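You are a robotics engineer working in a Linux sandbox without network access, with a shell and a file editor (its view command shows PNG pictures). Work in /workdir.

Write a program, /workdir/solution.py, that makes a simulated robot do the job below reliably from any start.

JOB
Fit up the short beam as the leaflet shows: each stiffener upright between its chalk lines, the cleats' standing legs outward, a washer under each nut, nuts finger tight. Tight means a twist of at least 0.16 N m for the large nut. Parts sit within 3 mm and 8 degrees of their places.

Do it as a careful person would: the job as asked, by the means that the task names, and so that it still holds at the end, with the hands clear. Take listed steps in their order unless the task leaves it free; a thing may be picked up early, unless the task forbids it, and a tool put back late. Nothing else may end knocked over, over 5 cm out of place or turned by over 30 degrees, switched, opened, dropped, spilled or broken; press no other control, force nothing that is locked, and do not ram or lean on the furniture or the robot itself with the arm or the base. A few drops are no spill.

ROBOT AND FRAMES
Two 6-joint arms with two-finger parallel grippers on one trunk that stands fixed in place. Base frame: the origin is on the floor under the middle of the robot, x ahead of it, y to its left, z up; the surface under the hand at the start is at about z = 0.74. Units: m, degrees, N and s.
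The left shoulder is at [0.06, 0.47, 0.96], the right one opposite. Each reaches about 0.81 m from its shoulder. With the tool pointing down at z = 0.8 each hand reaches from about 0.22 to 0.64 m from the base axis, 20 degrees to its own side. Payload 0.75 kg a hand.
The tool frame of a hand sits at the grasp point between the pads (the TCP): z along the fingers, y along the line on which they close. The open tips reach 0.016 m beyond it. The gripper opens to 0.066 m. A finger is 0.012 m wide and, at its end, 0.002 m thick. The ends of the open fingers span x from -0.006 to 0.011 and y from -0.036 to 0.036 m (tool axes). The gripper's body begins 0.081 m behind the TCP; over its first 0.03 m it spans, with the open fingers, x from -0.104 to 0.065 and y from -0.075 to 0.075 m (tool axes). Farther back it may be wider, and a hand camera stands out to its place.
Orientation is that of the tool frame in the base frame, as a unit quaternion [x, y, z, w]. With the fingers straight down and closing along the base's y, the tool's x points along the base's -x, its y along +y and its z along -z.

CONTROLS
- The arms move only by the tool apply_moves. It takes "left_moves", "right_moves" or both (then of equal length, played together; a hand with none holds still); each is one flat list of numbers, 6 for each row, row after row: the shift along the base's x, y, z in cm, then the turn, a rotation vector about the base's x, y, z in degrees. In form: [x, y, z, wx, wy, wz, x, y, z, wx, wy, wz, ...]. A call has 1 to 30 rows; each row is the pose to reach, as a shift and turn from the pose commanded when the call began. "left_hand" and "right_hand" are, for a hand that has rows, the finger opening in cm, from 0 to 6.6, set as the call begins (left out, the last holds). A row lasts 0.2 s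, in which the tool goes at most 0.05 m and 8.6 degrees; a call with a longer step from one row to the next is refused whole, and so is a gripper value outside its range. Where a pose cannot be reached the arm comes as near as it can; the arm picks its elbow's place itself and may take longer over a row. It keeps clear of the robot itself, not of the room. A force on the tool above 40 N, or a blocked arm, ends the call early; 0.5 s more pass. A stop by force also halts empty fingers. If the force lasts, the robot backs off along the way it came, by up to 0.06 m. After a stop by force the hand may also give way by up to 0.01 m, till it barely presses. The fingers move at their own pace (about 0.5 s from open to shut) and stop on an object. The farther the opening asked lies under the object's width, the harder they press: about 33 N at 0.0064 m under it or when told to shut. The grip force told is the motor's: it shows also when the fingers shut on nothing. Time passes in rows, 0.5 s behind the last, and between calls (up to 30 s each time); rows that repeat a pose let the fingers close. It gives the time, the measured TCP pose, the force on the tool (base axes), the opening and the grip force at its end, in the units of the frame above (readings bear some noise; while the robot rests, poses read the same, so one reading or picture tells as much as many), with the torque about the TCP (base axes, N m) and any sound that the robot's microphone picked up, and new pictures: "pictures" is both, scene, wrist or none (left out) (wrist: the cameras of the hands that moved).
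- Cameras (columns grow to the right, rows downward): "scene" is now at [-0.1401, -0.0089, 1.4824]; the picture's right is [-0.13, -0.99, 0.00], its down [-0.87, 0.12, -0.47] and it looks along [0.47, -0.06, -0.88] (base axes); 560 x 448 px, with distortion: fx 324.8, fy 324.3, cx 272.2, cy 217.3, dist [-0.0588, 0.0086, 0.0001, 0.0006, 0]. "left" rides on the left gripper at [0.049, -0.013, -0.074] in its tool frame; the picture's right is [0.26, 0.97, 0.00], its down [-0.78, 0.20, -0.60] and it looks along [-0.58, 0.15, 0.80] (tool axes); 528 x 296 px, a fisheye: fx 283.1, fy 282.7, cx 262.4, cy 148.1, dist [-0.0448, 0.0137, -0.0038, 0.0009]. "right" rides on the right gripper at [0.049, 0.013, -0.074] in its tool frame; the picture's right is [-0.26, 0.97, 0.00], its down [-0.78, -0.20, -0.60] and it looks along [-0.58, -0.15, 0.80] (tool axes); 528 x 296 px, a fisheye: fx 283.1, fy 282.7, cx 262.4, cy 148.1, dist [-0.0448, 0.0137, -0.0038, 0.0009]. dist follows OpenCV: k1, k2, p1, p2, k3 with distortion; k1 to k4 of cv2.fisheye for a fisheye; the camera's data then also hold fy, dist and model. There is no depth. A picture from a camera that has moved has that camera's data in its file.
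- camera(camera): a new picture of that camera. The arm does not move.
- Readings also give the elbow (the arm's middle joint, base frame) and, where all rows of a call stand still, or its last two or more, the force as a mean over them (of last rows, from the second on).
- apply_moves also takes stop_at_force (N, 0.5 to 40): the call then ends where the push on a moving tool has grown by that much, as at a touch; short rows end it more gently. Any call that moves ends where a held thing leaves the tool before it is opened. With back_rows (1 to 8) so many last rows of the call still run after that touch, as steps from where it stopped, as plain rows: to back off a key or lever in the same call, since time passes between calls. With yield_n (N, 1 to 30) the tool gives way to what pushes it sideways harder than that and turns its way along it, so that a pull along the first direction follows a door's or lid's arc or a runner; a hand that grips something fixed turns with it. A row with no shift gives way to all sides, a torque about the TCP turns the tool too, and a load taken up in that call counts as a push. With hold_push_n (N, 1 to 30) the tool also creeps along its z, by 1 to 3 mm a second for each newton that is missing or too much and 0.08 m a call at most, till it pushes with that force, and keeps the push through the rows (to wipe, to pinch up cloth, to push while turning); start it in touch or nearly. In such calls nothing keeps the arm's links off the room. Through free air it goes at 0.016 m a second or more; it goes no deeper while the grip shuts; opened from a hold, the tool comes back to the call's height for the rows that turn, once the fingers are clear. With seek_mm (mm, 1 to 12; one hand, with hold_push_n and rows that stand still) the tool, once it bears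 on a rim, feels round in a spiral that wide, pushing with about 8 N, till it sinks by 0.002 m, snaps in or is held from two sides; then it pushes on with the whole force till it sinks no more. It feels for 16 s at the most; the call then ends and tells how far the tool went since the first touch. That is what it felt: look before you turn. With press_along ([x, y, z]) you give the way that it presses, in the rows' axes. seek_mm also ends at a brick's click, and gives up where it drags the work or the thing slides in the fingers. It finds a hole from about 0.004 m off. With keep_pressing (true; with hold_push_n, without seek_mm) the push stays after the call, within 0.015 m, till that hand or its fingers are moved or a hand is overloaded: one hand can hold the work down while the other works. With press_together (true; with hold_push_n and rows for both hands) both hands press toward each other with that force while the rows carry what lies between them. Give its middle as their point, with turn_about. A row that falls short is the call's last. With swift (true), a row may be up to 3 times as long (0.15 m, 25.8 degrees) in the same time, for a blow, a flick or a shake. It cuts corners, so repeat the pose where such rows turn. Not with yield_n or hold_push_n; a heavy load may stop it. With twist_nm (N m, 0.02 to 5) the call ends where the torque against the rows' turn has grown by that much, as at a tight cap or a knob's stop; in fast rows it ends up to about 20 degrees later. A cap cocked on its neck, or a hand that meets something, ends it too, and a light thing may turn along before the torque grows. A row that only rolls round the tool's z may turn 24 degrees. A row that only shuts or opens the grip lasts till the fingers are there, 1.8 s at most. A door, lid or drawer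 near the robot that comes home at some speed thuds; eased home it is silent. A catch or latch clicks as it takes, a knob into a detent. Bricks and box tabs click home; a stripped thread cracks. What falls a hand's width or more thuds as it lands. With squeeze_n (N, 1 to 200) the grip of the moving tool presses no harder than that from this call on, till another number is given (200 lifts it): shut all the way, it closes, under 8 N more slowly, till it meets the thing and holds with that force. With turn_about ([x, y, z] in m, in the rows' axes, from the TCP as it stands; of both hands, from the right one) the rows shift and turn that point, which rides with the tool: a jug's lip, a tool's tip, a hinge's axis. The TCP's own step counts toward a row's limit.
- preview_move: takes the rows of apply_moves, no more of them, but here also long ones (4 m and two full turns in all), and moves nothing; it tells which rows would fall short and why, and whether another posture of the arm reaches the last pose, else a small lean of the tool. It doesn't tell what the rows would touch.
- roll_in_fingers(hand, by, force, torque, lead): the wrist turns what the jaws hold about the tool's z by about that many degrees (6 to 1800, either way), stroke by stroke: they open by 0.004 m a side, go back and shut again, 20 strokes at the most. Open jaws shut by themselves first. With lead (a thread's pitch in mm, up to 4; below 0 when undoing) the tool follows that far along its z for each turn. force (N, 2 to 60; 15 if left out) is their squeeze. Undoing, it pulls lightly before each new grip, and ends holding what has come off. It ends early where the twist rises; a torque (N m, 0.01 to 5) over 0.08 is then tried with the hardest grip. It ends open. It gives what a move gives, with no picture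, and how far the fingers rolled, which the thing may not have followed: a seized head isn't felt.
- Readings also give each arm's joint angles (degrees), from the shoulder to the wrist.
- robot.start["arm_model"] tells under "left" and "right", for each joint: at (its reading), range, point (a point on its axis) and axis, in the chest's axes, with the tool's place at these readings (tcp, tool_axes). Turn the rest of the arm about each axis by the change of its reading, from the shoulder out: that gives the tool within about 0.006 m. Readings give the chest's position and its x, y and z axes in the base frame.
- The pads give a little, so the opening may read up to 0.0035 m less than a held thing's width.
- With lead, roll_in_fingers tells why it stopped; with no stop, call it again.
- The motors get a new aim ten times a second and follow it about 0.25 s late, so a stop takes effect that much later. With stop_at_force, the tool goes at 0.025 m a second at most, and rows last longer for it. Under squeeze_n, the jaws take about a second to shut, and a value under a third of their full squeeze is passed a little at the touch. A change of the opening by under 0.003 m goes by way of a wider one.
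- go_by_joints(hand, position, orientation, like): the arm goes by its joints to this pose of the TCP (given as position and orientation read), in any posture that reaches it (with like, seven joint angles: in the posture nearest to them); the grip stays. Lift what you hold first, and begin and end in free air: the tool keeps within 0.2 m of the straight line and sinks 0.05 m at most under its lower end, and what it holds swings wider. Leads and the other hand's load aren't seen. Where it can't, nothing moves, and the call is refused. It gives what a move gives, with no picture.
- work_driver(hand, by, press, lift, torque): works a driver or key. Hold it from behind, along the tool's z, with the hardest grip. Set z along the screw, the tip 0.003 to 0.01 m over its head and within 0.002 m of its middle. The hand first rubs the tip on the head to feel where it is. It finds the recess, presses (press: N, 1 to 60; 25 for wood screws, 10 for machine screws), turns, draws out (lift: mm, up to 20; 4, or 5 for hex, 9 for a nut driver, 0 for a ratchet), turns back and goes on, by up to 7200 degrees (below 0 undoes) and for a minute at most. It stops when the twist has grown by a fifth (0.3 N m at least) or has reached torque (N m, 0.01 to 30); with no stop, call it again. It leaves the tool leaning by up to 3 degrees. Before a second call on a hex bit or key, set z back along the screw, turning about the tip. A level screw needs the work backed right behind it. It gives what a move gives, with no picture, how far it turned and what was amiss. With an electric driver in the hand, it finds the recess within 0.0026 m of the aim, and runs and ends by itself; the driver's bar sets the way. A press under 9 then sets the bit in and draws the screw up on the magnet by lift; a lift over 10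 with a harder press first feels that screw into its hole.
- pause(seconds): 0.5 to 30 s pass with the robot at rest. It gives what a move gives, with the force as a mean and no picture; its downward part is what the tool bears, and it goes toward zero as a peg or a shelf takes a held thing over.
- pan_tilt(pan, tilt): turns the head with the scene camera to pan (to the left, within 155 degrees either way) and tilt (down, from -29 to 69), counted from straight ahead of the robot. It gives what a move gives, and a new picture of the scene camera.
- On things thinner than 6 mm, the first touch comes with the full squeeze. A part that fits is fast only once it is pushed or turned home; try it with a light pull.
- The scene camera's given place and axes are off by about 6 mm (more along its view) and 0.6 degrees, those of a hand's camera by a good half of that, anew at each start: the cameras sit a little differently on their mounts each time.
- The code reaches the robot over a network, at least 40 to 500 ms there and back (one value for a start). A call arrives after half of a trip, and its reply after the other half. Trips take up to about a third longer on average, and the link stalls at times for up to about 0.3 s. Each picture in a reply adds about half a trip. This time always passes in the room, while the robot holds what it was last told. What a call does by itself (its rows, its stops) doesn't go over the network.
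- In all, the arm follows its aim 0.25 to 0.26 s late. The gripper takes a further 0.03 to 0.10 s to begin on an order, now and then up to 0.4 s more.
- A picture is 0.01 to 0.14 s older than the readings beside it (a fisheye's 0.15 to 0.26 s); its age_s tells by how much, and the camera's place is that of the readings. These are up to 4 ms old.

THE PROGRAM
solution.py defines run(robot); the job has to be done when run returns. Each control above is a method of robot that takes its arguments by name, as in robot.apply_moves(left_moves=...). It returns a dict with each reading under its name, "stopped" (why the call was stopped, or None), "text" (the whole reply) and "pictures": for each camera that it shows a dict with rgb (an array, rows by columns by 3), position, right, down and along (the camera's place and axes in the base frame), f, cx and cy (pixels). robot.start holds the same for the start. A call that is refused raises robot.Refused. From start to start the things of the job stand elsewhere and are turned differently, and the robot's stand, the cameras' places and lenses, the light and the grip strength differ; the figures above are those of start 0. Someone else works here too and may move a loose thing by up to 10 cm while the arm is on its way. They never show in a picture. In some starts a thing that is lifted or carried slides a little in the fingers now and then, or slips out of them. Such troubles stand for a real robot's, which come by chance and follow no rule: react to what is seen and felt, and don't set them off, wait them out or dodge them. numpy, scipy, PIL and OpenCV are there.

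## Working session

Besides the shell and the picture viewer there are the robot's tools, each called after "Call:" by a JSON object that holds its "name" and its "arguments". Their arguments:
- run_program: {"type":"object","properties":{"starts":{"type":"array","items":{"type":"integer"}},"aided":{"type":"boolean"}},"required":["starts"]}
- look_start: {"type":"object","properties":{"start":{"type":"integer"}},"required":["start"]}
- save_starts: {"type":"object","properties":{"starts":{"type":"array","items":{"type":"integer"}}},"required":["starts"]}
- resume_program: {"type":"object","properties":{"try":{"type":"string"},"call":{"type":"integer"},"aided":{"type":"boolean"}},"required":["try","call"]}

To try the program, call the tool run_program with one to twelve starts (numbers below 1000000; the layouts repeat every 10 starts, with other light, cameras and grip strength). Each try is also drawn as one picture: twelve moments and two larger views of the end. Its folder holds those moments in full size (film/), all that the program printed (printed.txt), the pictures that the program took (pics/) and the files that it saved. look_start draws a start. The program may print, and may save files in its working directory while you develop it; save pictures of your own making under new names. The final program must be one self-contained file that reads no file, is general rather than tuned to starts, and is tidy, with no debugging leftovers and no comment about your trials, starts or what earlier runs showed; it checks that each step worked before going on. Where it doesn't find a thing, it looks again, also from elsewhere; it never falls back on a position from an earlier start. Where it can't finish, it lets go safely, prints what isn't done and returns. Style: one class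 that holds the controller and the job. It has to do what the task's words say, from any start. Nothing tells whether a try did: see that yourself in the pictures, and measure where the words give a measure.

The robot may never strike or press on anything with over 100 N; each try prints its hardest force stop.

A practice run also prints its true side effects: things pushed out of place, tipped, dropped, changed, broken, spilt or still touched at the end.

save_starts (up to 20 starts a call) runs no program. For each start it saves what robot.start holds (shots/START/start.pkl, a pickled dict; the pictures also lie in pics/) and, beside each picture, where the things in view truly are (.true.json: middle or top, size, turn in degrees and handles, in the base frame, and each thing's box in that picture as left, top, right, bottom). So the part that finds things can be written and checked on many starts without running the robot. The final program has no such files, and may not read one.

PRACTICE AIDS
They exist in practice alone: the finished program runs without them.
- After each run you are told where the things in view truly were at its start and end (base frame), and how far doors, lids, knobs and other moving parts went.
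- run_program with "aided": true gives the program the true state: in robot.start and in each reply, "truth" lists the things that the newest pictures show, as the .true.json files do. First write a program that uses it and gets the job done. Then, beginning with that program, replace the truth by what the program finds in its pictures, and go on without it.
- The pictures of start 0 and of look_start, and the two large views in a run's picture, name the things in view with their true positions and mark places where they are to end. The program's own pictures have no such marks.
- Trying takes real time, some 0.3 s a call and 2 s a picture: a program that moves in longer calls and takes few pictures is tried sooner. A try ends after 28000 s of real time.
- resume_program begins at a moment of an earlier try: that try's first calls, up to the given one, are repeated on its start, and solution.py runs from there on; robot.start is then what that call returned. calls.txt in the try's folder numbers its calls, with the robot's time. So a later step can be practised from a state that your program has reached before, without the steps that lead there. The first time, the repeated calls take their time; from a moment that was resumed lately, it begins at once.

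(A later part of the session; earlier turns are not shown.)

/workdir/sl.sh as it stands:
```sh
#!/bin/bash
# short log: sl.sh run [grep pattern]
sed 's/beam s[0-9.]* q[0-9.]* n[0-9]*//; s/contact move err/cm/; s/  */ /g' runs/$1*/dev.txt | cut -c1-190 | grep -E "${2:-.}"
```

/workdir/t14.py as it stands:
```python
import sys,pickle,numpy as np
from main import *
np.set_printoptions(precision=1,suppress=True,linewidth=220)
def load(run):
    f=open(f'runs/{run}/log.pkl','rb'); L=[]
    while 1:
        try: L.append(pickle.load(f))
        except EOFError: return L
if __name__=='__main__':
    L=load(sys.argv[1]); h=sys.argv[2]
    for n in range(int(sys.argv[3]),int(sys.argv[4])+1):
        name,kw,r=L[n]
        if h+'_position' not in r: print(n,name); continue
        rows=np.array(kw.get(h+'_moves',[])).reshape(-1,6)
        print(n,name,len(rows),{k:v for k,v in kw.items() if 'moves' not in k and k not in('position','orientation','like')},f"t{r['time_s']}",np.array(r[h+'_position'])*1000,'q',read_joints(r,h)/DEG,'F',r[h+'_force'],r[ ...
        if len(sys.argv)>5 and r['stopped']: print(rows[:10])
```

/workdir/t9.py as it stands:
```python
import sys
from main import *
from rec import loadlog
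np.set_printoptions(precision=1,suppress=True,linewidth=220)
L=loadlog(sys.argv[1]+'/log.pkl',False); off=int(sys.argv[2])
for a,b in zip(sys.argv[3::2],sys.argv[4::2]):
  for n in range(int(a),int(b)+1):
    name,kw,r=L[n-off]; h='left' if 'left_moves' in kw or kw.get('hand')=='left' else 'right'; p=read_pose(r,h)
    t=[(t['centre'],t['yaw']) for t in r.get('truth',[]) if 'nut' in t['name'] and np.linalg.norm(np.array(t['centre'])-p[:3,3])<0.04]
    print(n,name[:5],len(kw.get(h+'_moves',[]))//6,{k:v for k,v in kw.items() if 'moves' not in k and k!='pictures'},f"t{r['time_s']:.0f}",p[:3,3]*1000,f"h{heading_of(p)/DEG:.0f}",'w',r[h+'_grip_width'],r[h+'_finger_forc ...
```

```bash
cd /workdir; ./sl.sh 016_start36 | grep -vE "see True|^[0-9/s]+ held" | cut -c1-170 | head -150
```

```text
5/5s survey le[874 -76] ra[420 10] wa[420 91] wa[420 37] wa[420 -17] wa[421 -71] ho[449 248] st[449 248] ho[ 452 -441] st[ 452 -441] nu[ 437 -239] nu[ 370 -198] nu[ 382 -
10/38s arm left True [592.3 -95.8 750.8] [ 0.5 -0.3 0.3 -0.7 1.2 0.2] [ 1.3 1.7 -2.6]
16/62s arm right True [593.7 -94.9 751.4] [-0.5 0. -0.2 2.7 -0.2 0.1] [ 2.8 -3. -2.7]
17/66s PLAN stiffener [-144.8 344.1 -9. ] y-90 -> 0 relay left c4.2 t10 h-89>-90 1s
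22/79s grasp w 0.0074 33.2 off [ 0. -0. -0.1]
25/88s cm [-0.1 -0.1 2. ] F [-3.5, 5.2, 1.0] [-223. 96.7 -12. ] y-91
28/92s see False s0.71 q0.40 n112 [-223. 96.7 -12. ] y-91 moved [0. 0. 0.] beam nofit true [0.371, -0.004] z0.74 y-91 t0
28/92s PLAN stiffener [-223. 96.7 -12. ] y-91 -> 0 seat right c1.6 t40 h90>0 0s
34/110s grasp w 0.0076 33.1 off [ 1.5 0.1 -0.2]
37/120s cm [-0.3 -0.2 -1.2] F [1.3, 1.9, -2.5] [-0.5 44.8 67.8] y-0
38/122s cm [-0.3 -0.6 0.3] F [1.0, 1.0, -1.8] [-0.4 44.5 48.8] y-0
39/123s cm [-0.1 -1.5 1.2] F [-5.7, -7.2, -0.2] [-0.3 43.3 43.7] y-0
40/124s cm [0.2 0.7 0.4] F [-5.3, -6.2, -3.0] [-0. 45.7 48.9] y-0
41/126s cm [0.4 0. 2.1] F [1.4, 1.5, -1.7] [ 0.4 45.1 44.6] y-0
44/130s seated True [ 0. 44.4 43.7] y-0 lean0.0 true [0.595, -0.056] z0.795 y180 t0
44/130s PLAN stiffener [-143.9 -344.7 -9. ] y-90 -> 1 seat right c1.5 t25 h91>1 0s
51/146s grasp w 0.0075 32.6 off [0.2 0.8 0.1]
58/161s cm [1.2 0.4 3.2] F [2.5, 0.4, 0.3] [ 1.3 -44.5 72.2] y-0
59/163s cm [ 2.1 -0.7 3.4] F [4.2, 0.9, -0.9] [ 2.3 -45.8 52. ] y-0
60/165s cm [ 2. -1.4 3.2] F [2.5, -0.3, -1.3] [ 2.2 -46.4 45.7] y-0
61/166s cm [ 2.2 -1.3 5. ] F [-0.9, -0.4, 1.6] [ 2.4 -46.3 45.5] y-0
62/167s cm [ 2.4 -0.7 1.9] F [-2.4, -4.4, -4.5] [ 2.3 -45.7 50.4] y-0
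63/169s cm [2.6 0.3 3.3] F [0.8, 0.5, 0.5] [ 2.8 -44.6 45.8] y-0
64/170s cm [2.4 0.3 4.3] F [2.5, 2.5, 1.3] [ 2.6 -44.6 44.8] y-0
67/175s seated True [ 0. -45.8 43.7] y-0 lean0.0 true [0.595, -0.146] z0.795 y180 t0
67/175s PLAN cleat [ 76.6 316. -12. ] y-100 -> 0 drag left c4.8 t25 h-10>-10 0s
73/192s grasp w 0.0056 32.9 off [-0.2 0.3 -0. ]
74/196s cm [ 1.5 -0.3 1. ] F [4.9, -3.1, -0.8] [-24.4 376.3 -12.1] y-101
77/201s PLAN cleat [-24.4 376.3 -12.1] y-101 -> 0 relay left c4.8 t33 h-11>-90 1s
82/212s grasp w 0.0059 33.9 off [ 1.3 -0.1 0.1]
 !83 stopped in row 28 (left hand): the held thing left the tool; the commanded pose is now the measured one
PRINT Trouble: the left arm's move ended early: stopped in row 28 (left hand): the held thing left the tool; the commanded pose is now the measured one
89/228s survey le[872 -73] ra[418 10] wa[417 91] wa[417 37] wa[418 -17] wa[419 -71] ho[445 249] ho[ 451 -439] nu[ 436 -239] nu[ 368 -198] nu[ 381 -143] nu[ 504 -329] cl[ 
89/228s PLAN cleat [-91.4 551.7 -11.9] y170 -> 0 seat left c1.0 t30 h81>0 0s
95/246s grasp w 0.0059 32.9 off [ 0.2 0.3 -0.2]
102/261s cm [ 0.1 -0.2 0.5] F [1.7, -0.5, -3.9] [ 0.1 162.4 58.9] y90
103/262s cm [ 0.2 -0.2 1. ] F [1.5, -1.4, -3.9] [ 0.1 162.3 49.5] y90
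104/264s cm [ 0.2 -0.4 1.3] F [0.6, -0.9, -3.3] [ 0.2 162.1 43.8] y90
107/268s seated True [ -0.9 163.2 43.3] y90 lean0.0 true [0.594, 0.063] z0.795 y90 t0
107/268s PLAN cleat [ 4.7 -323.6 -12. ] y-71 -> 1 seat right c2.2 t33 h20>0 0s
115/287s grasp w 0.0058 32.9 off [-1. -0.7 -0.1]
120/297s cm [1.6 0.2 7.1] F [-5.3, -2.8, 3.3] [ 1.5 -162.2 65.6] y-89
121/298s cm [ 0.8 1.7 -1.2] F [-0.8, 0.1, -9.0] [ 1.6 -160.3 72.4] y-89
126/306s cm [2.2 2.3 8.7] F [-5.5, -3.4, 4.7] [ 2.2 -159.9 67.4] y-89
127/307s cm [ 1.1 0.4 -0.4] F [0.2, -1.2, -9.1] [ 3.1 -159.4 75. ] y-89
133/315s cm [2.3 1.2 8.2] F [-3.4, -1.3, 4.4] [ 5. -160.9 67.1] y-90
134/317s cm [ 0.9 0.3 -0.5] F [-0.4, 0.1, -9.1] [ 5.6 -160.5 74.6] y-90
137/322s cm [ 0.9 -0.9 -0.2] F [1.9, 0.6, -3.2] [ -1.6 -163.2 58.2] y-90
138/323s cm [-1.5 -1. -0.8] F [-0.7, -1.6, -3.9] [ -2. -163.4 47.6] y-90
139/324s cm [-0.6 -0.6 1.3] F [-4.0, -1.4, -0.7] [ -1.2 -163.1 43.7] y-90
142/328s seated True [ 0.3 -162.8 43.5] y-90 lean0.0 true [0.595, -0.263] z0.795 y-90 t0
142/328s PLAN washer [-174.7 133.4 4. ] y-90 -> 0 seat left c7.1 t50 h11>6 1s
149/348s grasp w 0.0283 32.9 off [ 0.8 -0.1 -0.2]
153/357s cm [ 2.1 -2.4 6.4] F [0.5, -0.8, 1.3] [ 30.3 147.4 72. ] y6
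154/359s cm [-0.3 -0.7 -1.2] F [-0.2, -0.8, -1.8] [ 29.9 146.6 78.8] y6
157/363s cm [1.3 0.9 0.3] F [0.3, -0.1, 3.6] [ 29.4 150.8 65.8] y6
160/368s seated True [ 27.9 151. 49.8] y10 lean0.0 true [0.623, 0.051] z0.801 y-96 t0
160/368s PLAN washer [-175. 187.4 4. ] y-90 -> 1 seat left c2.4 t25 h-9>1 3s
166/382s grasp w 0.0282 33.2 off [-0.1 -0.5 0.1]
173/395s cm [-0.1 -0.8 0.9] F [1.8, -1.7, 1.3] [-28.1 149.2 60.3] y0
174/396s cm [-0.1 -0.4 -0.1] F [8.2, -8.4, -1.0] [-28.1 149.6 59.4] y0
175/398s cm [ 0. -0.3 1.1] F [1.8, -1.5, 1.4] [-27.9 149.7 54.6] y0
178/402s seated True [-28.2 150.6 49.5] y0 lean0.0 true [0.566, 0.05] z0.801 y-80 t0
178/402s PLAN washer [-174.1 25.4 4. ] y-90 -> 2 seat right c0.7 t10 h51>-5 0s
184/420s grasp w 0.0287 33.3 off [ 0.3 1. -0. ]
190/433s cm [0.4 0.1 1. ] F [2.1, 0.6, 0.6] [ 28.3 -149.9 60.4] y-5
191/434s cm [-0.7 0.2 -1.4] F [5.2, 1.2, -1.9] [ 27.2 -149.8 58.1] y-5
192/435s cm [ 0. 0.1 -0.2] F [2.4, 0.5, 2.2] [ 28. -149.9 53.3] y-6
195/440s seated True [ 27.8 -149.7 48.6] y-10 lean0.0 true [0.622, -0.25] z0.801 y-146 t0
195/440s PLAN washer [-174.4 79.4 4. ] y-90 -> 3 seat right c0.5 t10 h51>-5 0s
202/454s grasp w 0.0287 33.0 off [0.9 0.1 0. ]
206/464s cm [0.3 0.3 0.6] F [1.0, 0.4, 1.4] [ -27.8 -149.7 60. ] y-5
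207/465s cm [ 0.4 -0.1 -0.7] F [1.4, 1.0, -0.5] [ -27.7 -150. 58.8] y-5
208/466s cm [ 0.2 0.4 -0.3] F [-0.5, -0.1, 1.2] [ -27.9 -149.5 53.2] y-5
211/470s seated True [ -28.1 -149.4 48.9] y-10 lean0.0 true [0.567, -0.249] z0.801 y-146 t0
211/470s PLAN nut [-212.9 -46.8 -12. ] y-20 -> 0 seat left c2.3 t30 h-50>-29 0s
214/483s PLAN nut [-214. -45.7 -12.5] y-11 -> 0 seat left c2.7 t36 h-41>-8 0s
218/492s grasp w 0.0231 32.9 off [1.3 0.2 0. ]
 !224 stopped in row 4 (left hand): the force on the tool passed its limit at 40 N (the readings are from after the 
224/504s cm [-0.1 -0.9 5.9] F [1.9, -2.9, -0.1] [ 27.9 149. 67.3] y-98
227/508s strokes left t46 [ 0.5 1.5 6.5 18.5] op0.032 1s
227/508s strokes left t36 [-23.5 -23.5 -2.5 6.5] op0.032 1s
231/517s nut True z12.6 d[ 0.3 -0.1 0.8] -0 z0.817 y-51 t0 | 13>12:-11
 !234 stopped in row 1 (left hand): the held thing left the tool; the commanded pose is now the measured one
PRINT Trouble: the fingers missed a nut
236/523s strokes left t46 [ 0.5 1.5 6.5 18.5] op0.032 1s
236/523s strokes left t30 [-52.5 -52.5 -20.5 -20.5] op0.032 1s
240/532s nut True z12.5 d[-0.1 0.4 -0.1] 27 z0.817 y-83 t0 | 
262/570s nut True z11.8 d[ 0.1 -0. -0.1] 7 z0.817 y156 t0 | 32>32:2 32>32:-4 32>32:-9 32>32:-9
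283/607s nut True z11.2 d[-0.1 -0.1 0.1] 10 z0.816 y37 t0 | 32>34:-5 32>31:2 32>32:-1 32>32:-3
302/639s strokes left t46 [ 0.5 1.5 6.5 18.5] op0.032 1s
302/639s strokes left t33 [-25.4 -22.4 -9.4 2.6] op0.032 1s
304/647s nut True z10.5 d[-0. -0.3 0. ] 10 z0.815 y-83 t0 | 32>33:-7 32>33:4 32>32:6 32>32:-2
335/696s nut True z9.6 d[ 0.2 0.1 -0.1] 11 z0.815 y153 t0 | 28>27:22 28>20:8 28>30:10 28>27:8 28>28:18
 !357 stopped in row 5 (left hand): the held thing left the tool; the commanded pose is now the measured one
361/739s nut True z8.9 d[-0.1 -0.2 -0. ] 12 z0.814 y50 t0 | 28>27:20 28>-1:18 28>29:17 28>26:23 28>16:-5!
374/760s strokes left t46 [ 0.5 1.5 6.5 18.5] op0.032 1s
374/760s strokes left t43 [-14.5 -3.5 4.5 15.5] op0.032 1s
376/768s nut True z8.4 d[ 0. 0.1 -0.1] -3 z0.813 y-34 t0 | T 8>10:-2 8>9:5 7>8:-1 5>4:18 28>-3:20 28>33:12
395/806s nut True z2.3 d[-0.7 1.3 -5.5] -16 z0.813 y-164 t0 | 30>31:44 30>39:46 30>29:33 30>54:45
399/812s strokes left t46 [ 0.5 1.5 6.5 18.5] op0.032 1s
401/819s nut True z7.4 d[ 0.6 -1.3 5.3] 29 z0.812 y136 t0 | 30>55:51
430/874s nut True z7.1 d[0.2 0.1 0.3] 13 z0.812 y91 t0 | 18>26:14 18>18:27 18>16:19 18>19:24 18>13:31 18>18:16 18>19:30
454/924s nut True z7.1 d[0. 0. 0.7] 1 z0.812 y91 t0 | 18>18:15 18>19:18 18>17:23 18>16:16 18>18:25 18>17:25 18>0:28
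481/976s nut True z7.2 d[-0.1 -0. 0.7] -2 z0.812 y91 t0 | 18>16:25 18>18:22 18>19:33 18>19:19 18>0:39 18>18:29 18>16:24
PRINT Trouble: the fingers missed a nut
509/1027s strokes left t46 [ 0.5 1.5 6.5 18.5] op0.032 1s
509/1027s strokes left t46 [-10.5 1.5 6.5 18.5] op0.032 1s
511/1035s nut True z7.1 d[-0. -0.1 0.5] -24 z0.812 y83 t0 | 18>16:15 18>20:36 18>15:29 18>17:17 18>20:25 18>18:19
527/1076s nut True z6.2 d[-0. 0. -0.3] -12 z0.811 y-100 t0 | 29>11:21 29>36:43 29>56:46 29>54:40
541/1113s nut True z4.7 d[ 0. 0.1 -0.8] -8 z0.81 y20 t0 | 29>56:39 29>39:44 29>55:39 29>56:35
543/1117s strokes left t46 [ 0.5 1.5 6.5 18.5] op0.032 1s
543/1117s strokes left t43 [-11.5 0.5 4.5 16.5] op0.032 1s
545/1125s nut True z4.4 d[-0.1 -0.1 -0.2] 28 z0.809 y-39 t0 | 29>37:40
567/1176s nut True z3.4 d[ 0.1 0.1 -0.2] 12 z0.808 y139 t0 | 28>31:50 28>26:32 28>34:26 28>27:44 28>55:50
 !576 stopped in row 10 (left hand): the torque grew by the amount asked; the commanded pose is now the measured one
580/1201s nut True z3.1 d[ 0.1 -0. -0.1] -6 z0.808 y85 t0 | 28>39:33 28>10:13!
589/1215s nut True z3.1 d[-0.1 -0. 0.1] 21 z0.808 y85 t0 | T 8>7:3 8>8:10 6>6:35
597/1228s nut True z3.1 d[-0. 0. 0.1] 19 z0.808 y82 t0 | T 8>6:-9 8>10:2 8>9:34
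607/1242s nut True z3.1 d[-0. 0.1 0.1] 23 z0.808 y79 t0 | T 8>8:5 7>5:6 7>2:14 4>-12:26
616/1255s nut True z2.9 d[ 0.1 -0. -0.1] -11 z0.808 y48 t0 | T 8>12:11 5>7:16 4>4:18 3>5:40
625/1268s nut True z2.7 d[-0. -0. -0.] -3 z0.808 y28 t0 | T 8>4:-25 8>7:16 4>3:56
635/1282s nut True z2.9 d[-0.1 -0.1 0.3] 18 z0.808 y24 t0 | T 8>6:8 6>7:16 4>4:13 5>4:30
642/1293s nut True z2.8 d[0. 0. 0.1] 21 z0.808 y23 t0 | T 8>8:-0 8>5:-2 8>-14:24
650/1306s nut True z2.8 d[0. 0.1 0.1] 23 z0.808 y22 t0 | T 8>5:-8 8>11:-2 8>9:33
659/1319s nut True z2.8 d[ 0.1 -0. 0.1] 23 z0.808 y25 t0 | T 8>2:-12 8>5:8 6>4:47
666/1331s nut True z2.8 d[-0. -0.1 0.2] 20 z0.808 y25 t0 | T 8>6:6 7>10:5 7>7:37
675/1344s nut True z2.7 d[-0. 0.1 0. ] -3 z0.808 y-1 t0 | T 8>9:-7 8>7:-2 8>4:28
684/1355s strokes left t46 [ 0.5 1.5 6.5 18.5] op0.032 1s
686/1362s nut True z2.5 d[ 0. -0.1 -0.1] -14 z0.807 y-34 t0 | T 8>12:11 6>8:12 5>6:20 3>2:37
694/1373s nut True z2.4 d[0.1 0.1 0.1] 23 z0.808 y-29 t0 | T 8>7:3 8>11:13 2>2:26
726/1430s nut True z2.5 d[-0. -0.1 0.7] -2 z0.808 y-29 t0 | T 8>8:-4 8>9:23 2>1:21 18>16:16 18>19:12 18>11:30 18>-1:33 18>0:26 18>-1:31
757/1488s nut True z2.5 d[ 0. -0. 0.7] 0 z0.808 y-29 t0 | 18>17:24 18>17:19 18>20:34 18>18:24 18>-2:34 18>18:23 18>18:22
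790/1549s nut True z2.5 d[-0. 0.1 0.7] 0 z0.808 y-29 t0 | 18>17:27 18>18:28 18>15:21 18>18:21 18>18:10 18>14:31 18>19:15
PRINT Trouble: a nut does not run down tight
809/1583s strokes left t46 [ 0.5 1.5 6.5 18.5] op0.032 1s
811/1590s nut True z2.5 d[-0. -0.1 0.6] 26 z0.808 y-29 t0 | 18>18:30 18>19:18 18>18:18 18>17:22 18>19:26
840/1644s nut True z2.5 d[0. 0. 0.6] -0 z0.808 y-30 t0 | 18>17:35 18>18:28 18>18:12 18>17:21 18>20:29 18>18:34 18>19:29
866/1695s nut True z2.4 d[-0. 0. 0.7] 1 z0.808 y-30 t0 | 18>17:26 18>18:15 18>18:20 18>12:38 18>18:13 18>-2:28 18>19:14
894/1748s nut True z2.2 d[-0.2 0.1 0.5] -2 z0.808 y-29 t0 | 18>19:18 18>18:25 18>19:28 18>18:27 18>18:6 18>17:20 18>0:28
 !898 stopped in row 6 (left hand): the torque grew by the amount asked; the commanded pose is now the measured one
902/1759s nut True z2.5 d[ 0.2 -0.1 0.3] 18 z0.808 y-25 t0 | 18>5:-50!
911/1772s nut True z2.4 d[-0. 0.1 0.1] 13 z0.808 y-29 t0 | T 8>9:-16 8>10:9 2>1:27
919/1783s nut True z2.4 d[-0. -0.2 0.1] 17 z0.808 y-30 t0 | T 8>8:-13 8>10:-1 2>2:32
952/1842s nut True z2.5 d[0. 0.2 0.7] -1 z0.808 y-30 t0 | T 8>7:-2 8>9:5 2>2:18 18>19:39 18>17:25 18>16:23 18>17:27 18>20:24 18>21:31
982/1898s nut True z2.4 d[-0. 0. 0.6] 0 z0.808 y-30 t0 | 18>18:24 18>18:20 18>18:31 18>18:26 18>18:22 18>20:25 18>18:26
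PRINT Trouble: a nut does not run down tight
986/1904s strokes left t46 [ 0.5 1.5 6.5 18.5] op0.032 1s
988/1911s nut True z2.4 d[-0. 0. 0.1] 23 z0.808 y-24 t0 | 18>18:10
1015/1963s nut True z2.4 d[0.1 0. 0.7] -5 z0.808 y-29 t0 | 18>17:26 18>-2:15 18>17:21 18>17:33 18>18:28 18>18:21 18>0:28
```

```bash
cd /workdir; ./sl.sh 016_start37 | cut -c1-170 | head -32; ./sl.sh 016_start36 | sed -n '/^44.*PLAN/,/^58/p;/^107.*PLAN/,/^137/p' | grep -E "held|see"; python3 t14.py 016_start36 left 221 226 | cut -c1-230; python3 t9.py runs/016_start36 0 990 999 | cut -c1-200
```

```text
5/5s survey le[ 892 -103] ra[414 48] wa[413 129] wa[414 75] wa[415 21] wa[416 -33] ho[442 285] st[442 285] ho[ 447 -406] st[ 447 -406] nu[ 374 -116] nu[468 -13] nu[ 535 -
10/38s arm left True [597.6 -58. 752.5] [ 0. -0.2 0.2 -1.8 -2.6 1.6] [ 2.3 -6.4 -5. ]
16/63s arm right True [601.1 -54.4 752. ] [-1.3 -0.4 0. 2.6 -0.6 1.7] [4.2 0.7 0.9]
17/67s PLAN stiffener [-144. 344.8 -9. ] y-90 -> 0 relay left c6.0 t0 h-91>-90 1s
18/74s see False s0.69 q0.43 n79 [-144. 344.8 -9. ] y-90 moved [0. 0. 0.] true [0.45, 0.295] z0.743 y-90 t0
18/74s notice stiffener 0
20/81s survey le[ 904 -104] ra[428 54] wa[428 135] wa[428 81] wa[428 27] wa[428 -27] ho[459 291] ho[ 454 -400] st[ 454 -400] nu[ 385 -109] nu[481 -7] nu[ 544 -302] cl[ 70
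20/81s PLAN stiffener [-300.9 399.3 -12. ] y-90 -> 0 relay left c5.2 t0 h-90>-90 1s
21/96s see False s0.38 q0.34 n124 [-300.9 399.3 -12. ] y-90 moved [0. 0. 0.] beam nofit true [0.45, 0.295] z0.743 y-90 t0
21/96s notice stiffener 1
21/96s PLAN stiffener [-141.7 343.3 -12. ] y-91 -> 0 relay left c6.1 t0 h-91>-90 1s
22/102s see True s0.75 q0.54 n78 [-144.3 343.9 -11.8] y-90 moved [-2.6 0.6 0.1] true [0.45, 0.295] z0.743 y-90 t0
23/104s see True s0.86 q0.56 n86 [-143.5 343.3 -11.5] y-90 moved [ 0.9 -0.6 0.3] beam nofit true [0.45, 0.295] z0.743 y-90 t0
27/110s grasp w 0.0077 28.0 off [-0.2 0.2 -0.4]
28/116s held [-0.2 0.1 -0.1] [ 0.7 -0.3 0.2] at [-234.6 101.5 11.8] y-90 lean1.2 true [0.362, 0.053] z0.765 y-89 t1
30/119s cm [0.3 0.2 1. ] F [2.0, -0.2, 0.4] [-231.6 103.2 -13. ] y-90
33/123s see True s0.89 q0.68 n124 [-230.3 102.7 -13. ] y-89 moved [ 1.3 -0.6 -1.5] true [0.365, 0.055] z0.74 y-89 t0
33/123s PLAN stiffener [-230.3 102.7 -13. ] y-89 -> 0 seat right c3.3 t50 h90>-0 1s
35/137s see True s0.88 q0.55 n92 [-226.6 107.3 -14.1] y-89 moved [ 3.7 4.7 -1.1] beam nofit true [0.365, 0.055] z0.74 y-89 t0
36/138s see True s0.76 q0.50 n89 [-226.2 108.2 -14.2] y-89 moved [ 0.5 0.9 -0.1] beam nofit true [0.365, 0.055] z0.74 y-89 t0
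39/143s grasp w 0.0075 27.9 off [ 2.1 -1.2 0. ]
40/149s held [ 0.3 -0.2 -0.1] [-0.2 0.3 -0.1] at [ -1. 47.7 103.2] y0 lean1.1 true [0.593, -0.004] z0.855 y-180 t2
41/151s held [-0.1 -0. 0.1] [-0. -0. -0.] at [-0.3 46.4 86.9] y0 lean0.4 true [0.592, -0.006] z0.834 y-180 t1
46/158s cm [1.2 0.9 6.5] F [4.9, 3.6, 1.1] [ 1.6 46.5 75.7] y-0
47/159s cm [-0.4 0.5 -2.5] F [-4.3, -4.7, -3.4] [ 0.8 46.8 81.1] y-0
48/161s held [ 0.7 -0.2 -0.6] [0.4 1.9 0.1] at [-3.3 44. 82.1] y-1 lean3.1 true [0.591, -0.007] z0.83 y180 t3
50/165s cm [0.9 1.4 6.5] F [1.9, 3.2, -2.1] [ 0.6 46.4 75.4] y-1
51/166s cm [-0.9 1. -2.6] F [-4.0, -6.0, -4.0] [-0.7 47.3 80.6] y-1
52/167s held [ 0.2 -0. 0.1] [-0. 0.1 -0.1] at [ 0.9 47. 87.9] y-0 lean1.0 true [0.595, -0.005] z0.839 y180 t1
57/175s cm [0.2 2.3 8.3] F [1.7, 3.8, -2.7] [ 2.3 47.6 77.2] y-1
58/176s cm [-0.1 -0.2 -4.5] F [-1.6, -2.8, -3.7] [ 1.9 47.3 80.7] y-1
59/178s held [ 0.2 0.3 -0.6] [-0. -0. 0.4] at [-3.8 45.5 83.5] y-1 lean1.5 true [0.591, -0.006] z0.834 y179 t2
45/137s see True s0.97 q0.81 n67 [-144.4 -343.4 -9.4] y-90 moved [-0.5 1.3 -0.4] true [0.45, -0.445] z0.743 y-90 t0
46/139s see True s0.98 q0.84 n78 [-144.3 -343.4 -9.1] y-90 moved [ 0.1 -0. 0.3] true [0.45, -0.445] z0.743 y-90 t0
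52/152s held [ 0. -0. -0.1] [-0. 0.1 -0. ] at [ -0.1 -45.6 100.6] y-0 lean0.4 true [0.593, -0.145] z0.853 y-180 t0
53/154s held [-0. 0. -0.] [-0. -0. 0.] at [ 0.5 -44.6 88.2] y-0 lean0.3 true [0.593, -0.144] z0.84 y180 t0
109/277s see True s0.88 q0.58 n159 [ 6.7 -322.6 -12.2] y-72 moved [ 2. 1. -0.2] true [0.601, -0.422] z0.74 y-73 t0
110/280s see True s0.83 q0.63 n198 [ 6.4 -322.8 -11.9] y-73 moved [-0.3 -0.2 0.3] beam nofit true [0.601, -0.422] z0.74 y-73 t0
116/291s held [ 0.7 0. -0.5] [ 0.2 -0.1 -0.1] at [ -2.9 -162.3 97.3] y-90 lean0.7 true [0.593, -0.262] z0.849 y-90 t1
117/293s held [ 0. -0. -0.1] [ 0.1 -0. -0. ] at [ -0.3 -164.1 72.9] y-90 lean0.5 true [0.595, -0.264] z0.824 y-89 t0
122/300s held [ 0.1 0.1 -0.2] [-0.2 -0. -0.2] at [ -0.3 -161.9 71.9] y-89 lean0.2 true [0.595, -0.262] z0.823 y-89 t0
128/308s held [0.2 0. 0. ] [ 0. 0.3 -0. ] at [ 2.3 -161.3 75.5] y-89 lean0.4 true [0.598, -0.261] z0.827 y-89 t0
135/318s held [ 0.3 -0. -0.1] [0. 0.8 0.1] at [ -2.1 -164.3 72.2] y-90 lean1.0 true [0.594, -0.264] z0.823 y-90 t1
221 apply_moves 2 {} t500.4 [614.3  48.3 844.6] q [-42.6  65.6 -61.3  22.6  57.1 -41.5] F [2.5, -3.4, 0.3] [0.1, 0.05, 0.02] w 0.0231 32.5 str0.599 
222 apply_moves 3 {} t501.7 [615.6  48.9 844.8] q [-42.4  65.5 -61.1  22.5  56.7 -41.5] F [4.8, -4.8, -2.2] [0.03, 0.06, 0.03] w 0.0231 33.2 str0.598 
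223 apply_moves 2 {} t502.8 [615.7  49.  847.3] q [-42.4  65.4 -61.3  22.5  57.  -41.5] F [0.3, -0.3, -2.2] [-0.07, -0.02, -0.05] w 0.0231 32.7 str0.599 
224 apply_moves 5 {} t504.2 [615.1  47.7 842.6] q [-42.6  65.5 -60.5  22.9  56.  -42.3] F [1.9, -2.9, -0.1] [0.12, 0.06, 0.0] w 0.0231 32.8 str0.598 stopped in row 4 (left hand): the force on the tool passed i
225 apply_moves 3 {'twist_nm': 0.33999999999999997} t505.6 [615.1  48.9 841. ] q [-40.6  59.  -46.7  17.7  43.2 -28.9] F [2.4, -3.1, 4.5] [0.22, 0.18, 0.04] w 0.0231 32.4 str0.582 
226 apply_moves 1 {} t506.5 [614.7  49.1 841.1] q [-40.6  58.8 -46.3  17.6  42.9 -28.8] F [-3.7, 2.2, -4.8] [-0.14, -0.13, -0.05] w 0.0231 33.1 str0.582 
990 apply 2 {} t1914 [612.8  48.7 828.4] h17 w 0.0318 0.1 Mz -0.1 [([0.623, 0.05, 0.814], -24.0)] 
991 apply 1 {'left_hand': 0.0} t1915 [612.4  46.7 830.6] h17 w 0.0241 33.6 Mz -0.1 [([0.623, 0.05, 0.814], -12.0)] 
992 apply 6 {'twist_nm': 0.33999999999999997} t1917 [613.1  45.6 831. ] h-0 w 0.023 32.5 Mz 0.12 [([0.623, 0.05, 0.814], -29.0)] 
993 apply 11 {'left_hand': 3.2} t1920 [614.5  48.2 834.4] h17 w 0.0321 0.1 Mz 0.09 [([0.623, 0.05, 0.814], -30.0)] 
994 apply 3 {} t1921 [612.5  48.3 827.3] h17 w 0.0322 0.5 Mz 0.07 [([0.623, 0.05, 0.814], -30.0)] 
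995 apply 1 {'left_hand': 0.0} t1922 [612.4  46.8 828. ] h17 w 0.0278 33.6 Mz -0.08 [([0.623, 0.05, 0.814], -31.0)] 
996 apply 7 {'twist_nm': 0.33999999999999997} t1924 [612.9  45.6 829.6] h-0 w 0.0232 33.4 Mz 0.11 [([0.623, 0.05, 0.814], -29.0)] 
997 apply 11 {'left_hand': 3.2} t1927 [613.3  48.7 830.3] h17 w 0.0321 0.2 Mz -0.04 [([0.623, 0.05, 0.814], -29.0)] 
998 apply 1 {'left_hand': 0.0} t1928 [612.6  47.  830.9] h17 w 0.0241 33.0 Mz 0.06 [([0.623, 0.05, 0.814], -12.0)] 
999 apply 7 {'twist_nm': 0.33999999999999997} t1931 [613.   45.7 833.2] h-0 w 0.0231 32.6 Mz 0.09 [([0.623, 0.05, 0.814], -29.0)] 
```

```bash
cd /workdir; ./sl.sh 016_start37 | cut -c1-150 | sed -n '33,60p'; python3 -c "
import cv2,numpy as np
ims=[cv2.imread('runs/'+n) for n in ('016_start36/ov/0053_held.jpg','016_start37/ov/0041_held.jpg','016_start37/ov/0018_see.jpg','016_start36/ov/0117_held.jpg')]
ims=[i[:360,80:720] for i in ims]
cv2.imwrite('v/a.png',np.vstack([np.hstack(ims[:2]),np.hstack(ims[2:])]))"
```

```text
64/185s cm [-0.1 2.4 4.9] F [1.6, 0.9, -2.1] [-2.7 47.1 73.8] y-1
65/186s cm [-0.8 -0.6 -6.1] F [-3.0, -5.7, -4.5] [-3.9 46.2 75.6] y-1
66/188s held [ 0.1 -0.1 0. ] [ 0.1 0.3 -0.1] at [-1.1 46.2 88.7] y-1 lean1.6 true [0.594, -0.005] z0.839 y180 t2
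70/194s cm [0.2 2.5 6.1] F [2.4, 2.8, -2.4] [-0.1 47.5 75. ] y-0
71/195s cm [ -1.9 -0.8 -10.1] F [-3.9, -4.6, -4.8] [-2.7 46.4 72.7] y-1
72/197s held [-0.1 -0.2 0.4] [-0.1 0. -0.3] at [-1.2 45.1 80. ] y-1 lean1.6 true [0.593, -0.006] z0.831 y180 t1
74/200s cm [0.6 1.2 5.7] F [2.8, 3.7, -2.2] [ 0.4 46.1 74.6] y-1
75/202s cm [-2.1 -0.3 -9.5] F [-1.7, -3.2, -2.9] [-2.3 45.5 72.9] y-1
76/203s held [ 0. 0.1 -0. ] [-0.1 0. -0. ] at [ 3. 45.3 85.7] y-1 lean0.8 true [0.598, -0.007] z0.836 y180 t1
81/211s cm [-1.4 1.5 1.1] F [1.5, 4.6, -0.5] [ 3.1 46.7 70.1] y0
82/213s cm [-0.1 3.8 12.6] F [-0.4, 2.9, 5.8] [ 0.6 49.3 61.4] y0
83/216s cm [ 0.5 4.3 17.4] F [-4.9, -2.4, 7.0] [ 1.3 50.1 60.2] y0
84/218s cm [ 0.6 4.3 19.2] F [-5.2, -3.7, 9.5] [ 1.4 50. 60. ] y0
85/220s cm [ 0.5 4.4 11.4] F [-2.1, -3.9, 1.8] [ 1. 50.1 60.1] y0
86/222s cm [ 0.8 4.5 16.6] F [-7.5, -5.8, 6.0] [ 1.6 50.2 59.3] y0
87/225s cm [ 0.9 4.5 18.2] F [-2.8, -0.8, 6.7] [ 1.6 50.4 59. ] y0
88/226s cm [ 0.7 4.5 10.3] F [2.7, 3.1, 3.8] [ 1.4 50.3 59. ] y0
89/229s cm [ 0.9 4.2 16.2] F [-0.4, -0.7, 5.1] [ 1.7 49.9 59. ] y0
90/232s cm [ 1.3 3.8 17.6] F [-2.5, -1.5, 5.6] [ 2.1 49.6 58.4] y0
91/233s cm [1. 3.6 9.6] F [7.2, 10.4, 3.7] [ 1.7 49.3 58.3] y0
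92/236s cm [ 1.3 3.7 15.6] F [-4.3, -3.0, 5.0] [ 1.9 49.4 58.3] y0
93/239s cm [ 0.9 3.3 15.6] F [0.0, 2.6, 4.6] [ 1.6 49.1 56.3] y-0
94/240s cm [0.8 3.1 7.5] F [7.4, 10.5, 5.4] [ 1.3 48.8 56.2] y0
95/242s cm [ 0.9 3.1 13.6] F [-2.1, -3.3, 2.9] [ 1.4 48.8 56.3] y0
96/244s cm [ 0.9 2.9 15.5] F [0.5, 3.5, 4.7] [ 1.5 48.7 56.2] y-0
99/249s seated False [ 1.5 48.7 56.2] y-0 lean0.0 true [0.597, -0.003] z0.793 y180 t13
PRINT Trouble: the stiffener is not on its seat
99/249s PLAN stiffener [-144.7 -346.3 -9. ] y-90 -> 1 seat right c1.9 t33 h89>-0 0s
```

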